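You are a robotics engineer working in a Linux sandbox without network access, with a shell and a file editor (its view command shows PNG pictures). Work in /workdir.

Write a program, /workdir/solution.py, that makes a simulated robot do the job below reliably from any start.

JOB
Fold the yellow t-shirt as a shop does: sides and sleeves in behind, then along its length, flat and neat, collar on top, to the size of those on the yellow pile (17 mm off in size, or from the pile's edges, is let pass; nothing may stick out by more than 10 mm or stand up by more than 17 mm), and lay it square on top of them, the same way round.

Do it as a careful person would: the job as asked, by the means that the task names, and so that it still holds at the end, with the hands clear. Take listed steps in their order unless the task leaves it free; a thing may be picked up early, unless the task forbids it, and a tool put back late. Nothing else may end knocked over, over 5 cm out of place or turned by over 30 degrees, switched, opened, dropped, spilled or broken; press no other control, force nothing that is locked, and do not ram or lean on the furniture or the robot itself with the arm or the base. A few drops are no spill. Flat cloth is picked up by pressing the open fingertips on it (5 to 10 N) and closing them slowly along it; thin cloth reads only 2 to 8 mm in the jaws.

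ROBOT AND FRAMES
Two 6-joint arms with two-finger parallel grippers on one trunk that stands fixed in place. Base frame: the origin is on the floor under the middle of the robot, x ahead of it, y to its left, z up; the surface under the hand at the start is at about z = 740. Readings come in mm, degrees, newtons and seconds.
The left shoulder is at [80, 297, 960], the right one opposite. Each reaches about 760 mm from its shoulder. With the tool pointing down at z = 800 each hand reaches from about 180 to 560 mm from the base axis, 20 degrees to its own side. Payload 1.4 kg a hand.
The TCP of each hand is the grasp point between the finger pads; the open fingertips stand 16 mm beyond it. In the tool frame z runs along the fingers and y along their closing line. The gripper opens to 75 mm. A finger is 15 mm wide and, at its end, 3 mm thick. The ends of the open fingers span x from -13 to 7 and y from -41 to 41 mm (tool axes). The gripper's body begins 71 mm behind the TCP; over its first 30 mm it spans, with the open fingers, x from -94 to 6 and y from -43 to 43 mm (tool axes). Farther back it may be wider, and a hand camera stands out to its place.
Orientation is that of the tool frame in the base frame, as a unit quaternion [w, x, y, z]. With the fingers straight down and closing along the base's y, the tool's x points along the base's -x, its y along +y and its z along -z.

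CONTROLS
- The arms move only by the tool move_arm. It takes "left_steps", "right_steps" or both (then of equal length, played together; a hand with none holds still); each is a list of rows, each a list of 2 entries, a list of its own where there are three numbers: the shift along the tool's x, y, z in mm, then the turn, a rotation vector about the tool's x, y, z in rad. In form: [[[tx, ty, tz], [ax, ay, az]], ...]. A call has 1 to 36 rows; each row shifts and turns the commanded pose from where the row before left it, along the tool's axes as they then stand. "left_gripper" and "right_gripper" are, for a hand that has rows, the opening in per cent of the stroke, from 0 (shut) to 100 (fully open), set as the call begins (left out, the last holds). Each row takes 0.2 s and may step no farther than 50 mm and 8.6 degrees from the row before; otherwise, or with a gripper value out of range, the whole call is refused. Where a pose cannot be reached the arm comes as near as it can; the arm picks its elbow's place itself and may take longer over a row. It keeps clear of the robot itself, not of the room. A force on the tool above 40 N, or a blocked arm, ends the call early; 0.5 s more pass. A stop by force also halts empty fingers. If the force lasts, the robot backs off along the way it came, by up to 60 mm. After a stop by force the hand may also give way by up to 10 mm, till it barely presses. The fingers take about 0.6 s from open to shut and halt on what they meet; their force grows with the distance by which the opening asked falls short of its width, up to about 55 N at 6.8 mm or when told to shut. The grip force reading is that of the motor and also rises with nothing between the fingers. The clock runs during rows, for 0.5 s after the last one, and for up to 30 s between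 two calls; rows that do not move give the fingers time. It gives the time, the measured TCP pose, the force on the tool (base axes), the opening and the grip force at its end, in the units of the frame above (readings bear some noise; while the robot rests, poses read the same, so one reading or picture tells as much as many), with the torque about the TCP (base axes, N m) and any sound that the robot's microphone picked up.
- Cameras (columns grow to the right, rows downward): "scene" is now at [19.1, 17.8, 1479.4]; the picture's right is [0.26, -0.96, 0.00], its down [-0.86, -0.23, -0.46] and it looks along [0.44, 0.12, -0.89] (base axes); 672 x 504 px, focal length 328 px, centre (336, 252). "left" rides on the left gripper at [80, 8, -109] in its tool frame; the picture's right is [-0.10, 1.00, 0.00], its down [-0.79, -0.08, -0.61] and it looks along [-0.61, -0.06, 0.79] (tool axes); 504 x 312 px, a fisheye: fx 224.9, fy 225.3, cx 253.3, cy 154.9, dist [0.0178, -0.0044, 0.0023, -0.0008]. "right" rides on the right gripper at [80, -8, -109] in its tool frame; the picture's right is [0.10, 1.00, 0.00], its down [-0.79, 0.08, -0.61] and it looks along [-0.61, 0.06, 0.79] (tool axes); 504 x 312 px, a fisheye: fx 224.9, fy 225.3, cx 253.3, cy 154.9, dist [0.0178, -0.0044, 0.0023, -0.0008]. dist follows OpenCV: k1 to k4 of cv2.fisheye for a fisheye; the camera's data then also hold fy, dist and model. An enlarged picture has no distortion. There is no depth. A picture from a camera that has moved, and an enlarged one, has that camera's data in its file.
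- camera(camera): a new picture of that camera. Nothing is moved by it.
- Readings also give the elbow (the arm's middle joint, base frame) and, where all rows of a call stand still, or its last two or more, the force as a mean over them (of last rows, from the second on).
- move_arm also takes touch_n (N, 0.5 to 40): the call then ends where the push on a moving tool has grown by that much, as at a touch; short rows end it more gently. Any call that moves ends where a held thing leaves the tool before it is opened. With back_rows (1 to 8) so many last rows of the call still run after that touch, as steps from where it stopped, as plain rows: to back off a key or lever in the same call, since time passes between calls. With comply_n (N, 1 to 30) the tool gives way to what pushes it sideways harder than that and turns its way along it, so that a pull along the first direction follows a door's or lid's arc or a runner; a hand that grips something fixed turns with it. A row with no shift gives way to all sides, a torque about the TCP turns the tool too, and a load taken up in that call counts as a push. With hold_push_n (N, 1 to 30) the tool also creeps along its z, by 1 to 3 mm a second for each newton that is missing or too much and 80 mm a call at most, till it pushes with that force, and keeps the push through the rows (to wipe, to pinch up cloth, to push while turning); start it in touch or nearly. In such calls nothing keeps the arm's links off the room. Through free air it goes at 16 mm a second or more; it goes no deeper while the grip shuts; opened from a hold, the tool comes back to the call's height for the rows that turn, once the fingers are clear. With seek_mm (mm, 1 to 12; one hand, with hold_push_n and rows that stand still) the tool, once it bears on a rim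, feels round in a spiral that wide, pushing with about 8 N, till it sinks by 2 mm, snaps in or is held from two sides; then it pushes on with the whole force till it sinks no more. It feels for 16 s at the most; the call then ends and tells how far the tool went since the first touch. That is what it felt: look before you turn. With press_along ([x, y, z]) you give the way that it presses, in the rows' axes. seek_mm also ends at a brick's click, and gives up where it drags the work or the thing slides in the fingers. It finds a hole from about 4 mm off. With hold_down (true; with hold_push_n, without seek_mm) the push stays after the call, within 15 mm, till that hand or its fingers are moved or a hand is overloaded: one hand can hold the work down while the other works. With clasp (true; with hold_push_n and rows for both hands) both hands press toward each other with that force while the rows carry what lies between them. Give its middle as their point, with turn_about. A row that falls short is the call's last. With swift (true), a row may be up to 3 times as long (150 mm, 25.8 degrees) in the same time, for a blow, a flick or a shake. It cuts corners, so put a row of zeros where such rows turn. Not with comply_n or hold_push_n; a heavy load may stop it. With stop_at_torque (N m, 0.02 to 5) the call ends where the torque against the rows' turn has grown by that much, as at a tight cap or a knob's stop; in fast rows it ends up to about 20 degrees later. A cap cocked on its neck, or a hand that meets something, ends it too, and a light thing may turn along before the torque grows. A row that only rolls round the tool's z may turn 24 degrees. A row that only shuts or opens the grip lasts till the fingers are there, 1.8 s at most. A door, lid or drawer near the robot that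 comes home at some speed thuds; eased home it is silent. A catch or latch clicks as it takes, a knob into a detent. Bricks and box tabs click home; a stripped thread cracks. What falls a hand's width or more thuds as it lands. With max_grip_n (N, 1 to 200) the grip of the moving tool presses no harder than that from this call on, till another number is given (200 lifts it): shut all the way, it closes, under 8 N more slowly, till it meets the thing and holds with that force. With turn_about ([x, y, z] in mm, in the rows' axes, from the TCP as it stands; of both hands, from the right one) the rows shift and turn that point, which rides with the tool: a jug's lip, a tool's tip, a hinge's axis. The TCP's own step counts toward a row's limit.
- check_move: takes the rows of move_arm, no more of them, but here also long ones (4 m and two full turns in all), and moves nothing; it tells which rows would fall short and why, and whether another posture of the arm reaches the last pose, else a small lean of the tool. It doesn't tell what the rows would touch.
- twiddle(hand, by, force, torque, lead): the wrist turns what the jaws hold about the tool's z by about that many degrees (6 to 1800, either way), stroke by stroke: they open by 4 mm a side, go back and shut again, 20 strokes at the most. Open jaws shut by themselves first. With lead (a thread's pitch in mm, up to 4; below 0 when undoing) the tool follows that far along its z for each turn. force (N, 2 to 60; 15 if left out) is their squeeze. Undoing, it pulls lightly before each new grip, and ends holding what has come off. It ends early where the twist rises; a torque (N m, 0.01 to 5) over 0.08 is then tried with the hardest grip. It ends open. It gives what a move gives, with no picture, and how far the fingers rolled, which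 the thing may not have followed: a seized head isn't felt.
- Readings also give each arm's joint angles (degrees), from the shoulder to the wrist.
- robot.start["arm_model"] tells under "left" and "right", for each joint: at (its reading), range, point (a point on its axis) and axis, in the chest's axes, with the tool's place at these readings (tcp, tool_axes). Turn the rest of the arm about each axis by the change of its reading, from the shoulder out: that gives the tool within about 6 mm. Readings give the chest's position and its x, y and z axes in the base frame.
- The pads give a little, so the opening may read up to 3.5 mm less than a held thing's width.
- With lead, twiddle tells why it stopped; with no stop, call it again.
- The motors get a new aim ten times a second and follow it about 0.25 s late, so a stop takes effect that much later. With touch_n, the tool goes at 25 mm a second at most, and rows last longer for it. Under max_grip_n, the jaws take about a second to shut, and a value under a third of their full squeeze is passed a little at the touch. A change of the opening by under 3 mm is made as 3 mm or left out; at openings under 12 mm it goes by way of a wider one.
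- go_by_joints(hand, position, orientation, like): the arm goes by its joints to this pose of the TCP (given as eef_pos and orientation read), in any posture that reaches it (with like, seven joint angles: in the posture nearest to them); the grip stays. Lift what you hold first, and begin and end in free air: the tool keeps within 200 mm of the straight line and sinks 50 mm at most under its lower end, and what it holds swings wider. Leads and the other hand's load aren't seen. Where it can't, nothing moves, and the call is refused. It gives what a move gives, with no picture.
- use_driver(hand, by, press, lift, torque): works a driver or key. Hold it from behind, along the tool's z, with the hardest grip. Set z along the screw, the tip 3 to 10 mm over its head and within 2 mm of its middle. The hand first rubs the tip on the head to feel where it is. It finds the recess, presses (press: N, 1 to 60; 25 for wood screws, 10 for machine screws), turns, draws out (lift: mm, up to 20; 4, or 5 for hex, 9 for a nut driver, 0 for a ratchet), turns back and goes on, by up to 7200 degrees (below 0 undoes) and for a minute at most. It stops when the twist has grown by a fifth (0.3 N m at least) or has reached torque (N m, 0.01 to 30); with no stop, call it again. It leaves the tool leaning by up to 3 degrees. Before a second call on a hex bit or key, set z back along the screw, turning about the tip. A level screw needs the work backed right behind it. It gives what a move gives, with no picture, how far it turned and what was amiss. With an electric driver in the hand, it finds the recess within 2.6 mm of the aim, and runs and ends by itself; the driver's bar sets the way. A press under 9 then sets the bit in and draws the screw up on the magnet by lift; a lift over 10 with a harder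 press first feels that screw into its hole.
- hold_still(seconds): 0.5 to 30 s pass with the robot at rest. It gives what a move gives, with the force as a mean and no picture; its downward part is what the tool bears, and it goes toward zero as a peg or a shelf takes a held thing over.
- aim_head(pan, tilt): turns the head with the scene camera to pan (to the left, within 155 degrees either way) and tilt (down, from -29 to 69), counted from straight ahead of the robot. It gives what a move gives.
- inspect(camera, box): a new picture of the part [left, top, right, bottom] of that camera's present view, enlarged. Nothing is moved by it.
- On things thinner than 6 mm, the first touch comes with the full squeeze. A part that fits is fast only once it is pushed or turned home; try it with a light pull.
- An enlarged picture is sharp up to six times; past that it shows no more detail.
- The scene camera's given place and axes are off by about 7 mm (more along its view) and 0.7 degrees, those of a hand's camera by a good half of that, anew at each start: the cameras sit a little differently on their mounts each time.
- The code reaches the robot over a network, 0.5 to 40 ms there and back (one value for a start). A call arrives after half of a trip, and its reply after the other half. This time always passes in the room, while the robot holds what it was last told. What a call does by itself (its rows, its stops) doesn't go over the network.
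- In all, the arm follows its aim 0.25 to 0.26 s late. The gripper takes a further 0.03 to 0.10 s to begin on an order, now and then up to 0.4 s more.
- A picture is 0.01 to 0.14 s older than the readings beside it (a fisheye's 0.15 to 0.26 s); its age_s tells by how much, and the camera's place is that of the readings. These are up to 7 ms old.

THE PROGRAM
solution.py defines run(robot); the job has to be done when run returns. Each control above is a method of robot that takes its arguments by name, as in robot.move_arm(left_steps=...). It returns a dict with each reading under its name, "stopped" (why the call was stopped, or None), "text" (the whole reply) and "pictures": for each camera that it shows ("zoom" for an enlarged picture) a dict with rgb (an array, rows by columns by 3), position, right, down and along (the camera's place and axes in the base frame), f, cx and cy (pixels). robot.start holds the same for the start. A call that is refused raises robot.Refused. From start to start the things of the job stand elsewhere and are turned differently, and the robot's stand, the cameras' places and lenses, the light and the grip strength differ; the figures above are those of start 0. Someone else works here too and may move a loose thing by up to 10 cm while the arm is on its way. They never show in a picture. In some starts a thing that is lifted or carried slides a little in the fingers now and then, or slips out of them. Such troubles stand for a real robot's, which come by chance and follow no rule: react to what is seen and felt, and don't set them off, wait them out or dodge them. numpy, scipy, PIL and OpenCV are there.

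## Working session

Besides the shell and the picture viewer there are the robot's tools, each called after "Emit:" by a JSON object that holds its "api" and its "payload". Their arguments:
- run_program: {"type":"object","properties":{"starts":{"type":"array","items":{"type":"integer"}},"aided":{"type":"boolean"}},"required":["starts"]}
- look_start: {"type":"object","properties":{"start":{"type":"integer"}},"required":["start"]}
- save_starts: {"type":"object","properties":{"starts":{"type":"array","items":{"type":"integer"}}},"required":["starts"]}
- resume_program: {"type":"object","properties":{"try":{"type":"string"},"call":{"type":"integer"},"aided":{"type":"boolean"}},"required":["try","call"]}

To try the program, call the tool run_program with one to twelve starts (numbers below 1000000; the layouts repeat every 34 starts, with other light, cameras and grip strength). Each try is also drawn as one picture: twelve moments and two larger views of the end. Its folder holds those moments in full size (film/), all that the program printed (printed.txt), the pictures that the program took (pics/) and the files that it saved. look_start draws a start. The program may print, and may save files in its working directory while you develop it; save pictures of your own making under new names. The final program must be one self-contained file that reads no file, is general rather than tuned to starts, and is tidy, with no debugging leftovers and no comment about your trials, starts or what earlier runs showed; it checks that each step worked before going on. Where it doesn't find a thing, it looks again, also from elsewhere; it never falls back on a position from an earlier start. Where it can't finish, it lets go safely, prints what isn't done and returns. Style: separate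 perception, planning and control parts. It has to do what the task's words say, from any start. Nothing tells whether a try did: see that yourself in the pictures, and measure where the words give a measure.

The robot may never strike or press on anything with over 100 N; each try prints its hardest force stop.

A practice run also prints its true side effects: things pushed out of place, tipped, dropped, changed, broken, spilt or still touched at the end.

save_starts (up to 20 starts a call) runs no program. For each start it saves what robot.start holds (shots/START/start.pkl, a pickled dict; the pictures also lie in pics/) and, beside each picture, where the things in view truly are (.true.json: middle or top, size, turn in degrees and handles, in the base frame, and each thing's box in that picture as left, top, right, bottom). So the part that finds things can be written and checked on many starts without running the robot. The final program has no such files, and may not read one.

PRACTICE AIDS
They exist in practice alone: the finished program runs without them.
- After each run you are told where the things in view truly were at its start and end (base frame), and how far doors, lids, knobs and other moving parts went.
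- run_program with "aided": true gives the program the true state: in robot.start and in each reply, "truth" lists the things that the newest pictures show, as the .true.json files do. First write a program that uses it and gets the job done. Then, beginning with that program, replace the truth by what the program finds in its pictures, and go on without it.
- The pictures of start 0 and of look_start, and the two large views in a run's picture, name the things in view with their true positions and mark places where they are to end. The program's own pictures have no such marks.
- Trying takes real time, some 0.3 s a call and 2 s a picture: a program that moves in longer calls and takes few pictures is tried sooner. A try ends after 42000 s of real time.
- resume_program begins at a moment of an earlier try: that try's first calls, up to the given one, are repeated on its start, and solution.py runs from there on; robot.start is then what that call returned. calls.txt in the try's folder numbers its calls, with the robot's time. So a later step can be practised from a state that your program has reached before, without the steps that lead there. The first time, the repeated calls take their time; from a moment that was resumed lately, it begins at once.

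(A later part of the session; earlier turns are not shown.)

View /tmp/a.png

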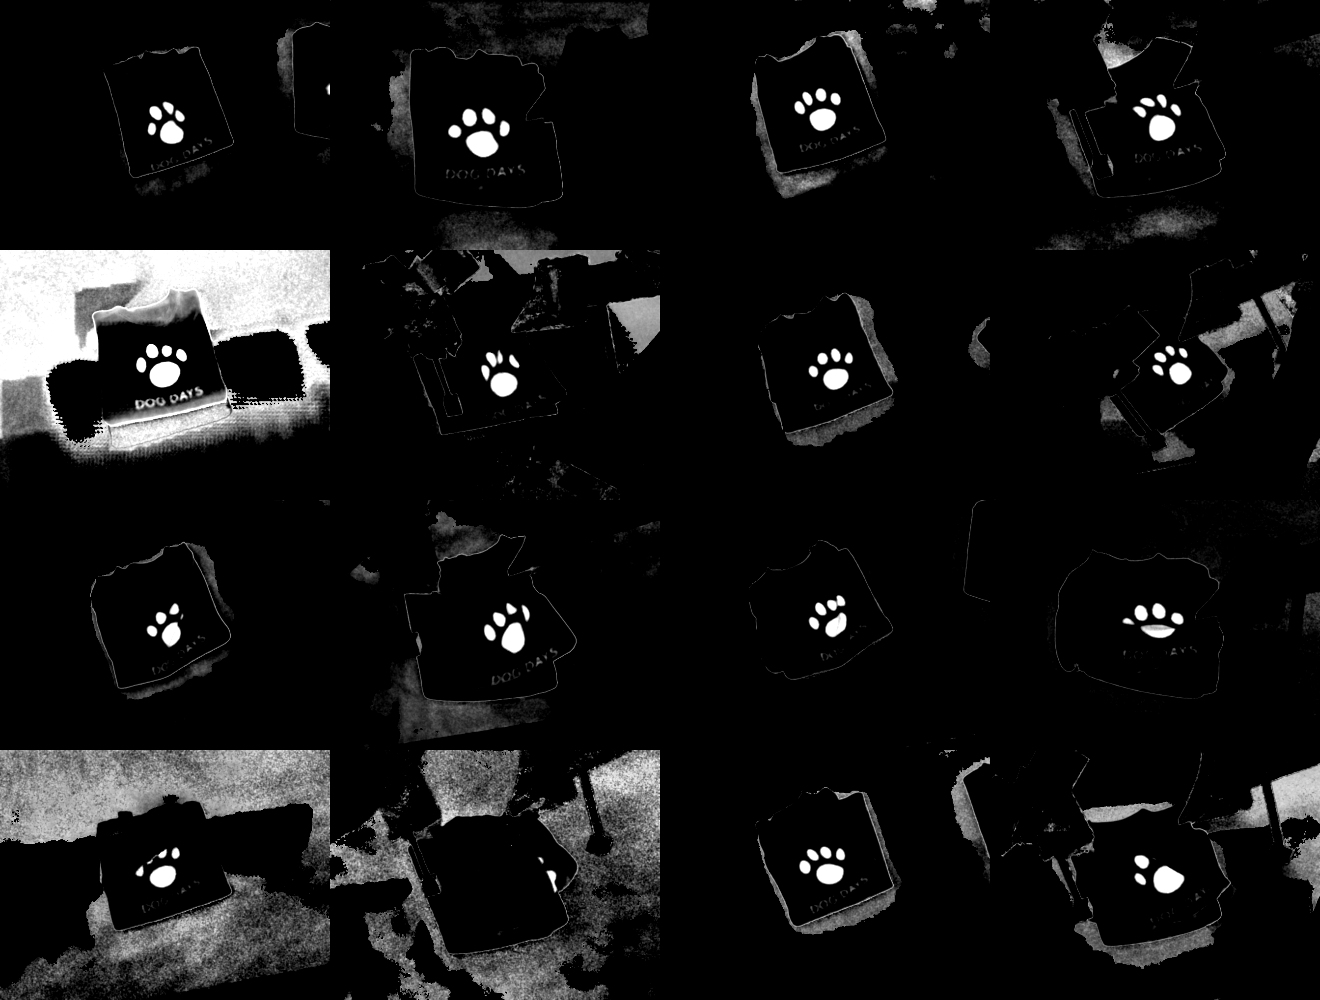

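```bash
cd /workdir/dev; ls -la; cat mk.sh; wc -l *.py | tail -70; cat head.py; cat per.py
```

```text
total 1420
drwxr-xr-x 2 agent agent   4096 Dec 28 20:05 .
drwxr-xr-x 8 agent agent   4096 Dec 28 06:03 ..
-rw-r--r-- 1 agent agent   2309 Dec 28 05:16 base.py
-rw-r--r-- 1 agent agent 957351 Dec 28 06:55 coll.pkl
-rw-r--r-- 1 agent agent  15473 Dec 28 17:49 ctl.py
-rw-r--r-- 1 agent agent   3960 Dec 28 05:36 ctl0.py
-rw-r--r-- 1 agent agent  14362 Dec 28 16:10 ctl1.py
-rw-r--r-- 1 agent agent   1497 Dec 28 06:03 dbg.py
-rw-r--r-- 1 agent agent   3013 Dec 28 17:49 fake.py
-rw-r--r-- 1 agent agent   1528 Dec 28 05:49 fit1.py
-rw-r--r-- 1 agent agent   1279 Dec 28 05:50 fit2.py
-rw-r--r-- 1 agent agent   1256 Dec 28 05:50 fit3.py
-rw-r--r-- 1 agent agent    572 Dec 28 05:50 fit4.py
-rw-r--r-- 1 agent agent   1381 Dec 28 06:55 fit5.py
-rw-r--r-- 1 agent agent   1825 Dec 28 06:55 fit6.py
-rw-r--r-- 1 agent agent   1464 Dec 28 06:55 fit7.py
-rw-r--r-- 1 agent agent   1123 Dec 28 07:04 fit8.py
-rw-r--r-- 1 agent agent   1276 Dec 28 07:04 fit9.py
-rw-r--r-- 1 agent agent    248 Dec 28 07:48 head.py
-rw-r--r-- 1 agent agent   7731 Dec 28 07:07 job0.py
-rw-r--r-- 1 agent agent  11730 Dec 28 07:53 job1.py
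-rw-r--r-- 1 agent agent  16595 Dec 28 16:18 job2.py
-rw-r--r-- 1 agent agent   6353 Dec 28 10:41 job3.py
-rw-r--r-- 1 agent agent   6700 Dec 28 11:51 job4.py
-rw-r--r-- 1 agent agent   6316 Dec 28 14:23 job5.py
-rw-r--r-- 1 agent agent  10037 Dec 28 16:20 job6.py
-rw-r--r-- 1 agent agent  10812 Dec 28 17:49 job7.py
-rw-r--r-- 1 agent agent   9979 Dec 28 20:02 kin.py
-rw-r--r-- 1 agent agent   6844 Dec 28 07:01 kin0.py
-rw-r--r-- 1 agent agent   9518 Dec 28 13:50 kin1.py
-rw-r--r-- 1 agent agent   9851 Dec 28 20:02 kin2.py
-rwxr-xr-x 1 agent agent    127 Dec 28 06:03 mk.sh
-rw-r--r-- 1 agent agent   3599 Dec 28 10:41 p10.py
-rw-r--r-- 1 agent agent   4530 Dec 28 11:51 p11.py
-rw-r--r-- 1 agent agent   3844 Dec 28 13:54 p12.py
-rw-r--r-- 1 agent agent   1195 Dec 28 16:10 p13.py
-rw-r--r-- 1 agent agent   4568 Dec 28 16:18 p14.py
-rw-r--r-- 1 agent agent   4410 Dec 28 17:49 p15.py
-rw-r--r-- 1 agent agent    900 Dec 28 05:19 p2.py
-rw-r--r-- 1 agent agent   1137 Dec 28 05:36 p3.py
-rw-r--r-- 1 agent agent   1365 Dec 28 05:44 p4.py
-rw-r--r-- 1 agent agent   9198 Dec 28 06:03 p5.py
-rw-r--r-- 1 agent agent   2858 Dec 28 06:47 p6.py
-rw-r--r-- 1 agent agent   1963 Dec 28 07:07 p7.py
-rw-r--r-- 1 agent agent   2473 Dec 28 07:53 p8.py
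-rw-r--r-- 1 agent agent   2985 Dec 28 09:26 p9.py
-rw-r--r-- 1 agent agent   1028 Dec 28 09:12 p9a.py
-rw-r--r-- 1 agent agent  16890 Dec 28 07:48 per.py
-rw-r--r-- 1 agent agent   3066 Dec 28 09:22 per2.py
-rw-r--r-- 1 agent agent   3819 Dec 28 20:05 per3.py
-rw-r--r-- 1 agent agent   1302 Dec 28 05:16 probe1.py
-rw-r--r-- 1 agent agent    653 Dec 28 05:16 reach.py
-rw-r--r-- 1 agent agent   1320 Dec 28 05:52 t1.py
-rw-r--r-- 1 agent agent    819 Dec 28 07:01 t10.py
-rw-r--r-- 1 agent agent   1028 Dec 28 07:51 t11.py
-rw-r--r-- 1 agent agent   1329 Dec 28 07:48 t12.py
-rw-r--r-- 1 agent agent    948 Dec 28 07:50 t13.py
-rw-r--r-- 1 agent agent   1304 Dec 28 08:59 t14.py
-rw-r--r-- 1 agent agent    785 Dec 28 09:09 t15.py
-rw-r--r-- 1 agent agent   1328 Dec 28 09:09 t16.py
-rw-r--r-- 1 agent agent   1111 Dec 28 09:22 t17.py
-rw-r--r-- 1 agent agent   1053 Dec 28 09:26 t18.py
-rw-r--r-- 1 agent agent    895 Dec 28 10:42 t19.py
-rw-r--r-- 1 agent agent   1264 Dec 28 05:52 t2.py
-rw-r--r-- 1 agent agent   1529 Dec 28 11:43 t20.py
-rw-r--r-- 1 agent agent   1345 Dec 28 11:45 t21.py
-rw-r--r-- 1 agent agent   1336 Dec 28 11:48 t22.py
-rw-r--r-- 1 agent agent   1403 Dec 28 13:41 t23.py
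-rw-r--r-- 1 agent agent    771 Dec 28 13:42 t24.py
-rw-r--r-- 1 agent agent    853 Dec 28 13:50 t25.py
-rw-r--r-- 1 agent agent    673 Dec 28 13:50 t26.py
-rw-r--r-- 1 agent agent    590 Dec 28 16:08 t27.py
-rw-r--r-- 1 agent agent   1655 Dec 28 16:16 t28.py
-rw-r--r-- 1 agent agent   1019 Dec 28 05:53 t3.py
-rw-r--r-- 1 agent agent   1217 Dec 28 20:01 t30.py
-rw-r--r-- 1 agent agent   1228 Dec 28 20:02 t31.py
-rw-r--r-- 1 agent agent    983 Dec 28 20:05 t32.py
-rw-r--r-- 1 agent agent   1389 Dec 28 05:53 t4.py
-rw-r--r-- 1 agent agent    679 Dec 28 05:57 t5.py
-rw-r--r-- 1 agent agent    622 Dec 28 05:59 t6.py
-rw-r--r-- 1 agent agent   1168 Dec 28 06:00 t7.py
-rw-r--r-- 1 agent agent    361 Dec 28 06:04 t8.py
-rw-r--r-- 1 agent agent    883 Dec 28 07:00 t9.py
-rw-r--r-- 1 agent agent    946 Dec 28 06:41 tops.py
-rw-r--r-- 1 agent agent   3129 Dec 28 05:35 viz.py
-rw-r--r-- 1 agent agent    650 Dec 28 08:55 zs.py
#!/bin/sh
cd /workdir/dev; cat head.py per.py kin.py ctl.py dbg.py "$@" > ../solution.py; python3 -m py_compile ../solution.py
    18 fit8.py
    22 fit9.py
     9 head.py
   124 job0.py
   182 job1.py
   264 job2.py
    90 job3.py
    90 job4.py
    87 job5.py
   145 job6.py
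   151 job7.py
   194 kin.py
   143 kin0.py
   186 kin1.py
   192 kin2.py
    58 p10.py
    73 p11.py
    64 p12.py
    19 p13.py
    74 p14.py
    68 p15.py
    21 p2.py
    22 p3.py
    23 p4.py
   137 p5.py
    41 p6.py
    26 p7.py
    38 p8.py
    51 p9.py
    18 p9a.py
   358 per.py
    57 per2.py
    71 per3.py
    20 probe1.py
    17 reach.py
    19 t1.py
    16 t10.py
    15 t11.py
    16 t12.py
    13 t13.py
    16 t14.py
    12 t15.py
    18 t16.py
    19 t17.py
    15 t18.py
    15 t19.py
    21 t2.py
    29 t20.py
    29 t21.py
    29 t22.py
    28 t23.py
    16 t24.py
    16 t25.py
    11 t26.py
    10 t27.py
    23 t28.py
    19 t3.py
    20 t30.py
    16 t31.py
    15 t32.py
    22 t4.py
     8 t5.py
    10 t6.py
    26 t7.py
     6 t8.py
    11 t9.py
    15 tops.py
    54 viz.py
    11 zs.py
  4715 total
import copy
from dataclasses import astuple, dataclass, replace

import cv2
import numpy as np
from scipy import ndimage
from scipy.optimize import least_squares
from scipy.spatial import cKDTree
from scipy.spatial.transform import Rotation as Rot

# ---------------------------------------------------------------- perception

TABLE_Z = 740.0
CLOTH_Z = 742.0


class Camera:
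    """A picture with its lens and its pose in the base frame."""

    def __init__(self, picture):
        self.rgb = picture["rgb"]
        self.position = np.array(picture["position"], float)
        axes = np.array([picture["right"], picture["down"], picture["along"]], float).T
        self.axes = Rot.from_matrix(axes).as_matrix()
        self.focal = np.array([picture["f"], picture.get("fy", picture["f"])], float)
        self.centre = np.array([picture["cx"], picture["cy"]], float) - 0.5
        self.dist = np.array(picture["dist"]) if picture.get("model") == "fisheye" else None

    def moved(self, change, pivot=None):
        """The camera shifted by change[:3] (mm) and turned by change[3:] (rad) about the pivot."""
        other = copy.copy(self)
        turn = Rot.from_rotvec(change[3:]).as_matrix()
        pivot = self.position if pivot is None else pivot
        other.position = pivot + turn @ (self.position - pivot) + change[:3]
        other.axes = turn @ self.axes
        return other

    def _bend(self, angle):
        return 1 + sum(k * angle ** (2 * i + 2) for i, k in enumerate(self.dist))

    def project(self, points):
        local = (np.asarray(points, float) - self.position) @ self.axes
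        if self.dist is None:
            return self.centre + self.focal * local[..., :2] / local[..., 2:]
        radius = np.linalg.norm(local[..., :2], axis=-1, keepdims=True) + 1e-9
        angle = np.arctan2(radius, local[..., 2:])
        return self.centre + self.focal * local[..., :2] / radius * angle * self._bend(angle)

    def local_rays(self, pixels):
        flat = (np.asarray(pixels, float) - self.centre) / self.focal
        if self.dist is None:
            rays = np.concatenate([flat, np.ones_like(flat[..., :1])], -1)
            return rays / np.linalg.norm(rays, axis=-1, keepdims=True)
        radius = np.linalg.norm(flat, axis=-1, keepdims=True) + 1e-9
        angle = radius
        for _ in range(5):
            angle = radius / self._bend(angle)
        return np.concatenate([flat / radius * np.sin(angle), np.cos(angle)], -1)

    def hit(self, local_rays, z):
        """Where rays meet the level plane at height z."""
        rays = local_rays @ self.axes.T
        return self.position[:2] + rays[..., :2] * (z - self.position[2]) / np.minimum(rays[..., 2:], -0.02)


def yellowness(rgb):
    """Green against blue with the tone curve undone, so that sun and shade read alike."""
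    level = cv2.GaussianBlur(rgb.astype(np.float32), (0, 0), 0.8)
    light = np.log((level + 6) / (268 - level))
    return light[..., 1] - light[..., 2]


class Grid:
    """A view from above: rows run against x, columns against y."""

    def __init__(self, x_range=(60, 960), y_range=(-760, 700), cell=1.5):
        self.x1, self.y1, self.cell = x_range[1], y_range[1], cell
        self.xy = np.stack(np.meshgrid(np.arange(x_range[1], x_range[0], -cell),
                                       np.arange(y_range[1], y_range[0], -cell), indexing="ij"), -1)

    def index(self, xy):
        """(column, row) of base-frame points."""
        xy = np.asarray(xy, float)
        return np.stack([self.y1 - xy[..., 1], self.x1 - xy[..., 0]], -1) / self.cell

    def point(self, index):
        index = np.asarray(index, float) * self.cell
        return np.stack([self.x1 - index[..., 1], self.y1 - index[..., 0]], -1)

    def render(self, camera, image, z):
        pixels = camera.project(np.dstack([self.xy, np.full(self.xy.shape[:2], z)])).astype(np.float32)
        return cv2.remap(image, pixels[..., 0], pixels[..., 1], cv2.INTER_LINEAR)

    def fill(self, polygon):
        mask = np.zeros(self.xy.shape[:2], np.uint8)
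        cv2.fillPoly(mask, [np.round(self.index(polygon) * 16).astype(np.int32)], 1, shift=4)
        return mask

    def sample(self, image, xy):
        at = self.index(xy)
        return ndimage.map_coordinates(image, [at[..., 1], at[..., 0]], order=1, mode="nearest")

    def distance(self, mask):
        """Signed distance (mm) to the edge of the mask, below zero inside."""
        mask = mask.astype(np.uint8)
        outside = cv2.distanceTransform(1 - mask, cv2.DIST_L2, cv2.DIST_MASK_PRECISE)
        inside = cv2.distanceTransform(mask, cv2.DIST_L2, cv2.DIST_MASK_PRECISE)
        return cv2.GaussianBlur((outside - inside + mask - 0.5) * self.cell, (0, 0), 1.0)


def direction(degrees):
    return np.array([np.cos(np.radians(degrees)), np.sin(np.radians(degrees))])


def bearing(way):
    return float(np.degrees(np.arctan2(way[1], way[0])))


class Frame:
    """A place on the table: u runs from hem to collar, v to the left of that."""

    def __init__(self, origin, angle):
        self.origin, self.angle = np.array(origin, float), float(angle)
        self.u, self.v = direction(angle), direction(angle + 90)

    def at(self, u, v):
        return self.origin + np.multiply.outer(u, self.u) + np.multiply.outer(v, self.v)

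    def local(self, xy):
        return (np.asarray(xy) - self.origin) @ np.array([self.u, self.v]).T


# Half the outline of the flat shirt, (u, v) in mm from the middle of the hem.
HALF_OUTLINE = np.array([(0, 164.5), (259, 165), (261, 169), (251, 195), (252, 204), (330, 256), (339, 255),
                         (363, 216), (388, 170), (406, 127), (430, 65), (442, 53), (433, 42), (428, 22), (427, 0)])
OUTLINE = np.vstack([HALF_OUTLINE, HALF_OUTLINE[-2::-1] * (1, -1)])


def cloth_level(yellow, where):
    """The yellowness half way between the table's and the cloth's."""
    values = yellow[where]
    level = 0.8
    for _ in range(3):
        if (values > level).sum() < 50 or (values < level).sum() < 50:
            break
        level = (np.median(values[values > level]) + np.median(values[values < level])) / 2
    return float(np.clip(level, 0.55, 1.15))


def edge_rays(camera):
    """Rays (camera axes) to the places where cloth meets table, leaving out the dark robot."""
    yellow = yellowness(camera.rgb)
    bright = cv2.GaussianBlur(camera.rgb.max(2).astype(np.float32), (0, 0), 0.8)
    level = cloth_level(yellow, bright > 70)
    cloth = yellow > level
    if not (cloth & (bright > 70)).any():
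        return np.zeros((0, 3))
    dark = bright < 0.5 * np.percentile(bright[cloth & (bright > 70)], 25)
    usable = ~ndimage.binary_dilation(dark, iterations=4)
    pixels = []
    for axis, (a, b) in enumerate(((np.s_[:, :-1], np.s_[:, 1:]), (np.s_[:-1], np.s_[1:]))):
        rows, columns = np.nonzero((cloth[a] != cloth[b]) & usable[a])
        found = np.c_[columns, rows].astype(float)
        first, second = yellow[a][rows, columns], yellow[b][rows, columns]
        found[:, axis] += (level - first) / (second - first)
        pixels.append(found)
    return camera.local_rays(np.vstack(pixels))


def register(camera, grid, field, prior, pivot=None, z=CLOTH_Z):
    """Move the camera till the cloth edges that it sees lie on those of the distance field.

    Returns the move, its covariance, and the share and number of edge points that then agree.
    """
    rays = edge_rays(camera)
    rays = rays[(rays @ camera.axes.T)[:, 2] < -0.15]
    rays = rays[np.abs(grid.sample(field, camera.hit(rays, z))) < 80]
    rays = rays[::max(1, len(rays) // 500)]
    change = np.zeros(6)
    if len(rays) < 30:
        return change, prior, 0.0, 0
    steps = np.diag([0.3] * 3 + [0.001] * 3)
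    belief = np.linalg.inv(prior)
    for width in (40, 30, 20, 14, 10, 7, 5, 4, 3, 2.5, 2, 2, 2):
        gap = grid.sample(field, camera.moved(change, pivot).hit(rays, z))
        slope = np.array([(grid.sample(field, camera.moved(change + s, pivot).hit(rays, z)) - gap) / s.sum()
                          for s in steps]).T
        noise = np.maximum(np.linalg.norm(slope[:, 3:], axis=1) / camera.focal[0], 1.0)
        weight = 1 / (1 + (gap / noise / width) ** 2) ** 2 / noise ** 2 / (4 * width ** 2)
        normal = slope.T @ (weight[:, None] * slope) + belief
        change -= np.linalg.solve(normal, slope.T @ (weight * gap) + belief @ change)
    agree = np.abs(gap) < 2.5 * noise
    return change, np.linalg.inv(normal), float(agree.mean()), int(agree.sum())


def fingertip_pixel(camera, expected):
    """The point of the dark finger near the expected pixel, or None where it doesn't stand out."""
    column, row = np.round(expected).astype(int)
    left, top = column - 24, row - 24
    window = cv2.GaussianBlur(camera.rgb.max(2).astype(np.float32), (0, 0), 0.7)[top:top + 60, left:left + 49]
    finger, ground = np.percentile(window[-15:], 10), np.percentile(window[:8], 10)
    if ground < 1.7 * finger + 10:
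        return None
    labels, count = ndimage.label(window < (finger + ground) / 2)
    if not labels[-1].any():
        return None
    rows, columns = np.nonzero(labels == np.bincount(labels[-1])[1:].argmax() + 1)
    point = rows <= rows.min() + 2
    if rows.min() < 3 or point.sum() > 24:
        return None
    return np.array([columns[point].mean() + left, rows.min() + top])


class View:
    """What the scene camera shows of the table, seen from above."""

    def __init__(self, cameras, z=CLOTH_Z):
        self.grid, self.cameras = Grid(), cameras
        self.cloth = self.mask(z)

    def image(self, make, z):
        """One top view from all pictures; later, closer ones lie over earlier ones."""
        merged = None
        for camera in self.cameras:
            layer = self.grid.render(camera, make(camera.rgb), z)
            seen = self.grid.render(camera, np.ones(camera.rgb.shape[:2], np.float32), z) > 0.999
            if merged is None:
                merged = layer
            merged[seen] = layer[seen]
        return merged

    def mask(self, z):
        """Yellow cloth, as if all of it lay at height z."""
        yellow = self.image(yellowness, z)
        colour = cv2.GaussianBlur(self.image(lambda rgb: rgb.astype(np.float32), z), (0, 0), 2)
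        lit = colour.max(2) > 45
        mask = (yellow > cloth_level(yellow, lit)) & lit & (colour[..., 1] > 0.56 * colour[..., 0])
        return ndimage.binary_fill_holes(ndimage.binary_opening(mask, iterations=2))

    def blob(self, near, z=None):
        """The patch of cloth that covers most of the given polygon, or None."""
        labels, _ = ndimage.label(self.cloth if z is None else self.mask(z))
        counts = np.bincount(labels[self.grid.fill(near) > 0], minlength=2)[1:]
        return labels == counts.argmax() + 1 if counts.max() > 500 else None

    def contour(self, mask):
        contours, _ = cv2.findContours(mask.astype(np.uint8), cv2.RETR_EXTERNAL, cv2.CHAIN_APPROX_NONE)
        return self.grid.point(max(contours, key=len)[:, 0])


def find_flat_shirt(view):
    """The frame of the spread-out shirt and the share of its outline that is seen, by template search."""
    grid, step = view.grid, 4
    coarse = cv2.resize(view.cloth.astype(np.float32), None, fx=1 / step, fy=1 / step, interpolation=cv2.INTER_AREA)
    size = 60
    coarse = cv2.copyMakeBorder(coarse, size, size, size, size, cv2.BORDER_CONSTANT) - 0.5
    best = (-np.inf,)
    for angle in range(-180, 180, 4):
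        shape = Frame((0, 0), angle).at(OUTLINE[:, 0] - 220, OUTLINE[:, 1])
        body = np.zeros((2 * size + 1, 2 * size + 1), np.uint8)
        cv2.fillPoly(body, [np.round(size - shape[:, ::-1] / (grid.cell * step)).astype(np.int32)], 1)
        rim = cv2.dilate(body, np.ones((7, 7), np.uint8)) - body
        _, score, _, place = cv2.minMaxLoc(cv2.matchTemplate(coarse, body - rim.astype(np.float32), cv2.TM_CCORR))
        best = max(best, (score, angle, place))
    _, angle, place = best
    middle = grid.point((np.array(place) + 0.5) * step)
    return fit_outline(view, Frame(middle - 220 * direction(angle), angle), OUTLINE)


def fit_outline(view, frame, outline, mask=None):
    """Shift and turn the frame till the outline lies on the cloth's edge; also gives the share that does."""
    field = view.grid.distance(view.cloth if mask is None else mask)
    points = along_outline(outline, 5)

    def gaps(x):
        return view.grid.sample(field, Frame(x[:2], x[2]).at(*points.T))

    x = np.r_[frame.origin, frame.angle]
    for width in (12, 4):
        x = least_squares(gaps, x, loss="cauchy", f_scale=width, x_scale=[1, 1, 0.2], diff_step=None).x
    return Frame(x[:2], x[2]), float((np.abs(gaps(x)) < 8).mean())


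def patch(view, mask, frame, u_range=(-60, 520), v_range=(-300, 300)):
    """The mask resampled in the frame's own axes, a millimetre a cell, with the u and v of its rows and columns."""
    u, v = np.arange(*u_range, dtype=float), np.arange(*v_range, dtype=float)
    return view.grid.sample(mask.astype(np.float32), frame.at(*np.meshgrid(u, v, indexing="ij"))) > 0.5, u, v


def side_edge(view, mask, frame, side, u_range):
    """u and v along the cloth's left (side 1) or right (side -1) edge."""
    cells, u, v = patch(view, mask, frame, u_range)
    rows = cells.any(1)
    return u[rows], side * np.where(cells[rows], side * v, -np.inf).max(1)


def end_edge(view, mask, frame, end, v_range):
    """v and u along the cloth's collar-side (end 1) or hem-side (end -1) edge."""
    cells, u, v = patch(view, mask, frame, v_range=v_range)
    columns = cells.any(0)
    return v[columns], end * np.where(cells[:, columns].T, end * u, -np.inf).max(1)


def line_fit(x, y):
    """Slope and offset of a line through the points, little swayed by bumps."""
    fit = np.polyfit(x, y, 1)
    for _ in range(5):
        fit = np.polyfit(x, y, 1, w=1 / np.hypot(1, (y - np.polyval(fit, x)) / 3))
    return fit


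def square_up(view, mask, frame, length):
    """The frame moved onto a folded piece: u along its side edges, the origin in the middle of its near end."""
    for _ in range(2):
        left, right = (line_fit(*side_edge(view, mask, frame, side, (20, length - 45))) for side in (1, -1))
        slope, offset = (left + right) / 2
        frame = Frame(frame.at(0, offset), frame.angle + np.degrees(np.arctan(slope)))
        frame = Frame(frame.at(np.median(end_edge(view, mask, frame, -1, (-70, 70))[1]), 0), frame.angle)
    return frame


def along_outline(outline, spacing):
    return np.vstack([np.linspace(a, b, max(1, int(np.linalg.norm(b - a) / spacing)), endpoint=False)
                      for a, b in zip(outline, np.roll(outline, -1, 0))])


def outward_normals(ring, reach):
    tangent = np.roll(ring, -reach, 0) - np.roll(ring, reach, 0)
    area = (ring[:, 0] * np.roll(ring[:, 1], -1) - ring[:, 1] * np.roll(ring[:, 0], -1)).sum()
    return np.sign(area) * tangent[:, ::-1] * (1, -1) / (np.linalg.norm(tangent, axis=1, keepdims=True) + 1e-9)


class Shape:
    """An outline bent smoothly onto the cloth's edge: tells where each point of the pattern has got to."""

    KNOTS = np.array([(u, v) for u in (0, 110, 220, 330, 440) for v in (-260, -130, 0, 130, 260)], float)
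    FREEDOM = np.r_[40, 25, 25, [9] * len(KNOTS)]

    def __init__(self, edge, frame, outline):
        self.start, self.weights = frame, np.zeros((len(self.FREEDOM), 2))
        points, edge = along_outline(outline, 5), frame.local(edge)
        edge_normals, basis = outward_normals(edge, 4)[::3], self._basis(points)
        edge = edge[::3]
        for width in (30, 30, 20, 20, 14, 10, 10, 7, 7, 5, 5, 4, 4):
            bent = points + basis @ self.weights
            normals = outward_normals(bent, 1)
            ours, theirs = np.c_[bent, width * normals], np.c_[edge, width * edge_normals]
            i = np.r_[np.arange(len(bent)), cKDTree(ours).query(theirs)[1]]
            j = np.r_[cKDTree(theirs).query(ours)[1], np.arange(len(edge))]
            gaps = np.linalg.norm(edge[j] - bent[i], axis=1)
            trust = 1 / (1 + (gaps / width) ** 2) / width
            ways = np.vstack([normals[i], 0.15 * normals[i, ::-1] * (1, -1)]) * np.tile(trust, 2)[:, None]
            rows = (np.tile(basis[i], (2, 1))[:, :, None] * ways[:, None]).reshape(len(ways), -1)
            wanted = (np.tile(edge[j] - points[i], (2, 1)) * ways).sum(1)
            self.weights = np.linalg.solve(rows.T @ rows + 4 * np.eye(rows.shape[1]), rows.T @ wanted).reshape(-1, 2)
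        self.share = float((gaps < 8).mean())
        self.strain = float(np.abs(self.weights[1:]).max())
        middle = self.at(np.array([0.0, 430.0]), np.zeros(2))
        self.frame = Frame(middle[0], frame.angle + bearing(np.diff(frame.local(middle), axis=0)[0]))

    def _basis(self, points):
        bumps = np.exp(-((points[..., None, :] - self.KNOTS) ** 2).sum(-1) / (2 * 110 ** 2))
        return np.concatenate([np.ones_like(points[..., :1]), (points - (220, 0)) / 200, bumps], -1) * self.FREEDOM

    def at(self, u, v):
        points = np.stack([u, v], -1).astype(float)
        return self.start.at(*(points + self._basis(points) @ self.weights).T)
```

```bash
cd /workdir/dev; cat per2.py per3.py kin.py
```

```text
PILE_LENGTH, PILE_WIDTH, PILE_Z = 229.0, 189.0, 773.0
# Half the outline of a folded shirt, (u, v) in mm from the middle of its fold.
HALF_FOLDED = np.array([(0, 0), (1, 50), (9, 85), (25, 91), (200, 91), (204, 88), (213, 62), (221, 50), (214, 38), (210, 0)])
FOLDED = np.vstack([HALF_FOLDED, HALF_FOLDED[-2:0:-1] * (1, -1)])


def centred(middle, angle, length):
    return Frame(np.asarray(middle, float) - length / 2 * direction(angle), angle)


def match_outline(grid, evidence, outline, angles):
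    """The frame in which the outline holds most of the evidence and has least of it around."""
    step, size, middle = 4, 60, outline[:, 0].max() / 2
    coarse = cv2.resize(evidence.astype(np.float32), None, fx=1 / step, fy=1 / step, interpolation=cv2.INTER_AREA)
    coarse = cv2.copyMakeBorder(coarse, size, size, size, size, cv2.BORDER_CONSTANT, value=-0.5)
    best = (-np.inf,)
    for angle in angles:
        shape = Frame((0, 0), angle).at(outline[:, 0] - middle, outline[:, 1])
        body = np.zeros((2 * size + 1, 2 * size + 1), np.uint8)
        cv2.fillPoly(body, [np.round(size - shape[:, ::-1] / (grid.cell * step)).astype(np.int32)], 1)
        rim = cv2.dilate(body, np.ones((7, 7), np.uint8)) - body
        _, score, _, place = cv2.minMaxLoc(cv2.matchTemplate(coarse, body - rim.astype(np.float32), cv2.TM_CCORR))
        best = max(best, (score, angle, place))
    _, angle, place = best
    return centred(grid.point((np.array(place) + 0.5) * step), angle, 2 * middle)


def seen_at(camera, xy, z, plane):
    """Where points at height z appear in a top view that is drawn for the height of the plane."""
    foot, height = camera.position[:2], camera.position[2]
    return foot + (xy - foot) * (height - plane) / (height - z)


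def find_pile(view, shirt):
    """The frame of the pile's top shirt and the share of its outline that is seen; the shirt's polygon is left out."""
    grid, camera, top = view.grid, view.cameras[-1], PILE_Z - 5
    mask = view.mask(top)
    unknown = cv2.dilate(grid.fill(seen_at(camera, shirt, CLOTH_Z, top)), np.ones((9, 9), np.uint8)) > 0
    unknown |= grid.fill(seen_at(camera, PLATE_TOP, PLATE[1, 2], top)) > 0
    frame = match_outline(grid, np.where(unknown, -0.1, mask - 0.5), FOLDED, range(-90, 90, 4))
    field, points = grid.distance(mask & ~unknown), along_outline(FOLDED, 4)
    facing = ((camera.position[:2] - frame.at(*points.T)) * (outward_normals(points, 3) @ [frame.u, frame.v])).sum(1) > 0
    clear = grid.sample(grid.distance(unknown), frame.at(*points.T)) > 20

    def gaps(x):
        edge = Frame(x[:2], x[2]).at(*points.T)
        edge[facing] = seen_at(camera, edge[facing], TABLE_Z + 4, top)
        return (grid.sample(field, edge) * np.where(facing, 0.3, 1.0))[clear]

    x = np.r_[frame.origin, frame.angle]
    for width in (12, 3):
        x = least_squares(gaps, x, loss="cauchy", f_scale=width, x_scale=[1, 1, 0.4]).x
    return Frame(x[:2], x[2]), float((np.abs(gaps(x)) < 6).mean())


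PLATE_TOP = np.array([(-120, -415), (163, -415), (163, 415), (-120, 415)], float)


def sample_picture(camera, image, frame, u, v, z):
    """The image as seen from above on the level plane at z: rows along u, columns along v."""
    xy = frame.at(*np.meshgrid(u, v, indexing="ij"))
    pixels = camera.project(np.dstack([xy, np.broadcast_to(z, xy.shape[:2])])).astype(np.float32)
    return cv2.remap(image, pixels[..., 0], pixels[..., 1], cv2.INTER_LINEAR)


def ink(rgb):
    """1 on the print, which is darker and less red than the cloth round it; 0 on cloth, table and robot."""
    level = cv2.GaussianBlur(rgb.astype(np.float32), (0, 0), 1.0)
    light = np.log((level + 6) / (268 - level))
    red, yellow = light[..., 0] - light[..., 1], light[..., 1] - light[..., 2]
    cloth = (yellow > 0.8) & (level[..., 0] > 60)
    if not cloth.any():
        return np.zeros_like(red)
    pale = np.clip((np.median(red[cloth]) - red - 0.15) / 0.3, 0, 1)
    coloured = np.clip((yellow - 0.2 * np.median(yellow[cloth])) / 0.1, 0, 1)
    return pale * coloured * (light[..., 1] < np.percentile(light[..., 1][cloth], 80))


class Print:
    """The print on the folded shirt, by which the shirt is followed where its edges don't stand out."""

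    U, V, CELL = (6, 170), (-57, 58), 1.5

    def __init__(self, camera, frame, z):
        self.template = self._patch(camera, ink(camera.rgb), frame, z, 0)

    def _patch(self, camera, image, frame, z, margin):
        u, v = (np.arange(a - margin, b + margin, self.CELL) for a, b in (self.U, self.V))
        return cv2.GaussianBlur(sample_picture(camera, image, frame, u, v, z), (0, 0), 1.2)

    def find(self, camera, guess, z, reach=45, turn=24):
        """The shirt's frame and how well the print matches there (1 at best)."""
        image, found = ink(camera.rgb), []
        for angle in guess.angle + np.arange(-turn, turn + 1, 1.5):
            frame = centred(guess.at(100, 0), angle, 200)
            scores = cv2.matchTemplate(self._patch(camera, image, frame, z, reach), self.template, cv2.TM_CCOEFF_NORMED)
            _, score, _, (column, row) = cv2.minMaxLoc(np.nan_to_num(scores))
            found.append((score, angle, *frame.at(100 + row * self.CELL - reach, column * self.CELL - reach)))
        found = np.array(found)
        _, angle, x, y = np.average(found, 0, np.exp((found[:, 0] - found[:, 0].max()) / 0.015))
        return centred((x, y), angle, 200), float(found[:, 0].max())


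def follow_edges(view, mask, model, guess, reach=45, turn=21):
    """The frame in which most of the model's outline (u, v and outward normal) lies on edges between cloth and table."""
    grid = view.grid
    bright = cv2.GaussianBlur(view.image(lambda rgb: rgb.max(2).astype(np.float32), CLOTH_Z), (0, 0), 1.0)
    dark = ndimage.binary_dilation(bright < 0.5 * np.percentile(bright[mask], 25), iterations=3) & ~mask
    field = grid.distance(mask)
    points, normals = model[:, :2], model[:, 2:]
    pivot = points.mean(0)

    def place(x):
        frame = Frame((0, 0), guess.angle + x[2])
        return Frame(guess.at(*(pivot + x[:2])) - frame.at(*pivot), frame.angle)

    def gaps(x):
        frame = place(x)
        hidden = grid.sample(dark.astype(np.float32), frame.at(*(points + 5 * normals).T)) > 0.5
        return np.where(hidden, 4.0, grid.sample(field, frame.at(*points.T)))

    starts = [(du, dv, da) for du in (-0.6 * reach, 0, 0.6 * reach) for dv in (-0.6 * reach, 0, 0.6 * reach)
              for da in (-0.5 * turn, 0.5 * turn)]
    fits = [least_squares(gaps, x, loss="cauchy", f_scale=6, x_scale=[1, 1, 0.6], max_nfev=15) for x in
            sorted(starts, key=lambda x: np.minimum(np.abs(gaps(np.array(x))), 25).sum())[:3]]
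    x = least_squares(gaps, min(fits, key=lambda fit: fit.cost).x, loss="cauchy", f_scale=2.5, x_scale=[1, 1, 0.6], max_nfev=15).x
    return place(x), float((np.abs(gaps(x)) < 3.5).mean())

# ---------------------------------------------------------------- kinematics

HANDS = ("left", "right")
OTHER = {"left": "right", "right": "left"}
UP = np.array([0.0, 0.0, 1.0])
TIP = np.array([-2.0, 0.0, 16.0])          # middle of the fingers' ends, tool axes
TIP_HALF_WIDTH = 8.0
PLATE = np.array([[-120.0, -415.0, 820.0], [163.0, 415.0, 882.0]])      # the slab that carries the arms
JOINT_LIMITS = np.radians([[-130, 130], [-60, 105], [34, 152], [-81, 81], [12, 168], [-112, 112]])
# Balls (link, x, y, z, radius) that hold an arm: upper arm, forearm, wrist and hand, each in its own axes.
ARM_BALLS = np.array([[0, 0, 0, 0, 50], [0, 65, 0, 2, 44], [0, 132, 0, 0, 50], [0, 201, 0, 0, 48], [0, 280, 0, 2, 60],
                      [1, 61, 0, 26, 46], [1, 31, 0, 58, 85], [1, 115, 0, 10, 40], [1, 162, 0, 0, 30],
                      [1, 211, 0, 18, 42], [1, 250, 0, -22, 39], [2, 14, 0, -2, 49], [2, 96, 0, 24, 35],
                      [3, 85, 0, -118, 18], [3, 40, 0, -115, 10], [3, -85, 53, -64, 15], [3, -85, -53, -64, 15],
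                      [3, -46, 0, -159, 32], [3, -44, 0, -100, 35], [3, -15, 45, -48, 15], [3, -15, -45, -48, 15],
                      [3, -3, 30, 0, 10], [3, -3, -30, 0, 10]])
ARM_GAP = 38.0
PLATE_GAP = 18.0
JOINT_STEP = 0.25
# Balls (x, y, z, radius; tool axes) round the camera, the gripper's body and the wrist.
HAND_BALLS = np.array([[80, 0, -109, 27], [40, 0, -115, 12], [-88, 37, -80, 10], [-88, -37, -80, 10],
                       [0, 37, -80, 10], [0, -37, -80, 10], [-44, 0, -140, 45], [-44, 0, -205, 52]], float)


def turn_matrix(axis, angle):
    return cv2.Rodrigues(np.asarray(axis, float) * angle)[0]


def quaternion_matrix(q):
    return Rot.from_quat([q[1], q[2], q[3], q[0]]).as_matrix()


def cross(a, b):
    return a[..., [1, 2, 0]] * b[..., [2, 0, 1]] - a[..., [2, 0, 1]] * b[..., [1, 2, 0]]


def ball_gaps(a, b):
    return np.linalg.norm(a[:, None] - b[None], axis=2) - ARM_BALLS[:, 4, None] - ARM_BALLS[:, 4]


@dataclass
class Goal:
    """Where the fingertips are to be, and how the hand should stand (degrees).

    The jaws close across the heading. Lean points the fingers along the heading, tilt points them to its left.
    Slack 0 holds tilt and heading fast, slack 1 lets them yield to the reach; the lean always yields.
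    """
    tip: np.ndarray
    heading: float
    lean: float = 0.0
    tilt: float = 0.0
    slack: float = 0.0
    floor: float = TABLE_Z

    def toward(self, other, share):
        return Goal(*(a + (b - a) * share for a, b in zip(astuple(self), astuple(other))))

    def but(self, shift=(0, 0, 0), **changes):
        return replace(self, tip=self.tip + np.asarray(shift, float), **changes)


class Chain:
    """One arm's joints and links."""

    JOINTS = [0, 1, 3, 4, 5, 6]

    def __init__(self, start, hand):
        model = start["arm_model"][hand]
        chest_axes, chest = np.array(start["chest axes"]), np.array(start["chest position"])
        self.zero = np.radians(np.array(model["at"])[self.JOINTS])
        self.points = np.array(model["point"])[self.JOINTS] @ chest_axes + chest
        axes = np.array(model["axis"])[self.JOINTS] @ chest_axes
        self.axes = axes / np.linalg.norm(axes, axis=1, keepdims=True)
        self.tcp = np.array(start[hand + "_eef_pos"], float)
        self.tool = quaternion_matrix(start[hand + "_orientation"])
        self.shift, self.offsets = np.zeros(3), np.zeros(6)
        self.side = 1 if hand == "left" else -1
        self.caution = 0            # raised to keep farther from the joints' ends and from the other arm

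    def forward(self, q, shift=0.0):
        """TCP, tool axes, and a point on and the axis of each joint."""
        turn, place, points, axes = np.eye(3), np.zeros(3) + shift, [], []
        for axis, point, angle in zip(self.axes, self.points, q - self.zero):
            points.append(turn @ point + place)
            axes.append(turn @ axis)
            turn = turn @ turn_matrix(axis, angle)
            place = points[-1] - turn @ point
        return turn @ self.tcp + place, turn @ self.tool, np.array(points), np.array(axes)

    def tip(self, q):
        tcp, tool, _, _ = self.forward(q, self.shift)
        return tcp + tool @ TIP - UP * TIP_HALF_WIDTH * abs(tool[2, 0])

    def goal(self, q, near_heading):
        """The goal that this posture fulfils."""
        tool = self.forward(q)[1]
        heading = np.degrees(np.arctan2(-tool[0, 1], tool[1, 1]))
        heading = near_heading + (heading - near_heading + 180) % 360 - 180
        return Goal(self.tip(q), heading, np.degrees(np.arctan2(-tool[2, 0], -tool[2, 2])),
                    np.degrees(np.arcsin(tool[2, 1])))

    def balls(self, q):
        """Centres of the ARM_BALLS, as the robot itself reckons them."""
        tcp, tool, points, axes = self.forward(q - self.offsets)
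        along = np.diff(points[1:5], axis=0)
        along /= np.linalg.norm(along, axis=1, keepdims=True)
        frames = np.r_[np.stack([along, np.tile(axes[1], (3, 1)), cross(along, axes[1])], -1), [tool]]
        link = ARM_BALLS[:, 0]
        return np.r_[points[1:4], [tcp]][link] + np.einsum("kij,kj->ki", frames[link], ARM_BALLS[:, 1:4])

    def _errors(self, q, goal, other, before):
        """Weighted misses of the goal, of the joint limits and of the clearances, and their slopes."""
        tcp, tool, points, axes = self.forward(q, self.shift)
        ahead, left = np.r_[direction(goal.heading), 0], np.r_[direction(goal.heading + 90), 0]
        end = tcp + tool @ TIP
        misses = [(end - UP * TIP_HALF_WIDTH * abs(tool[2, 0]) - goal.tip) / 0.3]
        slopes = [cross(axes, end - points).T / 0.3]
        tilt, lean = np.radians(goal.tilt), np.radians(goal.lean)
        upright = UP * np.cos(tilt) - left * np.sin(tilt)
        beside = ahead * np.cos(lean) + upright * np.sin(lean)
        for axis, normal, give in ((tool[:, 1], upright, 0.7 + 14 * goal.slack), (tool[:, 1], ahead, 3 + 12 * goal.slack),
                                   (tool[:, 2], beside, 15)):
            misses.append([axis @ normal / np.radians(give)])
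            slopes.append([cross(axes, axis) @ normal / np.radians(give)])
        beyond = q - self.offsets - np.clip(q - self.offsets, *(JOINT_LIMITS + self.caution * np.radians([3, -3])).T)
        if before is not None:
            beyond += q - np.clip(q, before - JOINT_STEP, before + JOINT_STEP)
        misses.append(beyond / 0.005)
        slopes.append(np.diag(beyond != 0) / 0.005)
        centres = tcp + HAND_BALLS[:, :3] @ tool.T
        for centre, room in zip(centres, centres[:, 2] - goal.floor - HAND_BALLS[:, 3] - 10):
            if room < 0:
                misses.append([room])
                slopes.append([cross(axes, centre - points) @ UP])
        own = self.balls(q) if other is not None or end[0] < 360 else None
        if own is not None:
            off_plate = own - np.clip(own, *PLATE)
            off_plate[~off_plate.any(1)] = (1e-3, 0, 0)
            rooms = np.linalg.norm(off_plate, axis=1) - ARM_BALLS[:, 4] - PLATE_GAP - 8 * self.caution
            for i in np.nonzero((rooms < 0) & (ARM_BALLS[:, 0] == 3))[0]:
                misses.append([rooms[i]])
                slopes.append([cross(axes, own[i] - points) @ off_plate[i] / np.linalg.norm(off_plate[i])])
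        if other is not None:
            gaps = ball_gaps(own, other) - 12 * self.caution
            for i in np.nonzero(gaps.min(1) < ARM_GAP)[0]:
                way = own[i] - other[gaps[i].argmin()]
                moving = np.arange(6) < (2, 3, 4, 6)[ARM_BALLS[i, 0]]
                misses.append([(gaps[i].min() - ARM_GAP) / 2])
                slopes.append([cross(axes, own[i] - points) @ way / np.linalg.norm(way) * moving / 2])
        return np.concatenate(misses), np.vstack(slopes)

    def guess(self, goal):
        """A rough posture for the goal."""
        base = self.points[0]
        toward = bearing(goal.tip - base)
        roll = (goal.heading - toward + 180) % 360 - 180
        return np.radians([toward * np.sign(self.axes[0, 2]), 35, 95, 40, 90, np.clip(roll, -105, 105) * self.side])

    def solve(self, goal, q=None, other=None, before=None):
        """The posture that best meets the goal, and its miss (under 10 is good).

        It keeps clear of the other arm's balls, and within one row's step of the posture before.
        """
        q = self.guess(goal) if q is None else q
        misses, slopes = self._errors(q, goal, other, before)
        damping = 2.0
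        for _ in range(60):
            step = -np.linalg.solve(slopes.T @ slopes + damping * np.eye(6), slopes.T @ misses)
            step *= min(1.0, 0.15 / (np.abs(step).max() + 1e-12))
            q = q + step
            misses, slopes = self._errors(q, goal, other, before)
            if np.abs(step).max() < 3e-4:
                break
            damping *= 1.18
        return q, float(misses @ misses)


def solve_both(chains, goals, postures, steady=False):
    """Postures for the hands that have goals, clear of each other; the worst miss; and the gap between the arms."""
    before, postures, misses = postures if steady else {}, dict(postures), {}
    for hand, goal in goals.items():
        postures[hand], misses[hand] = chains[hand].solve(goal, postures.get(hand), None, before.get(hand))
    for _ in range(4):
        balls = {hand: chains[hand].balls(postures[hand]) for hand in HANDS}
        gap = ball_gaps(*balls.values()).min()
        if gap - 12 * chains["left"].caution > ARM_GAP - 4:
            break
        for hand, goal in goals.items():
            free = postures[hand]
            best, misses[hand] = chains[hand].solve(goal, free, balls[OTHER[hand]], before.get(hand))
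            postures[hand] = best if len(goals) == 1 or _ > 0 or hand != next(iter(goals)) else (best + free) / 2
            balls[hand] = chains[hand].balls(postures[hand])
    return postures, max(misses.values()), float(ball_gaps(*balls.values()).min())
```

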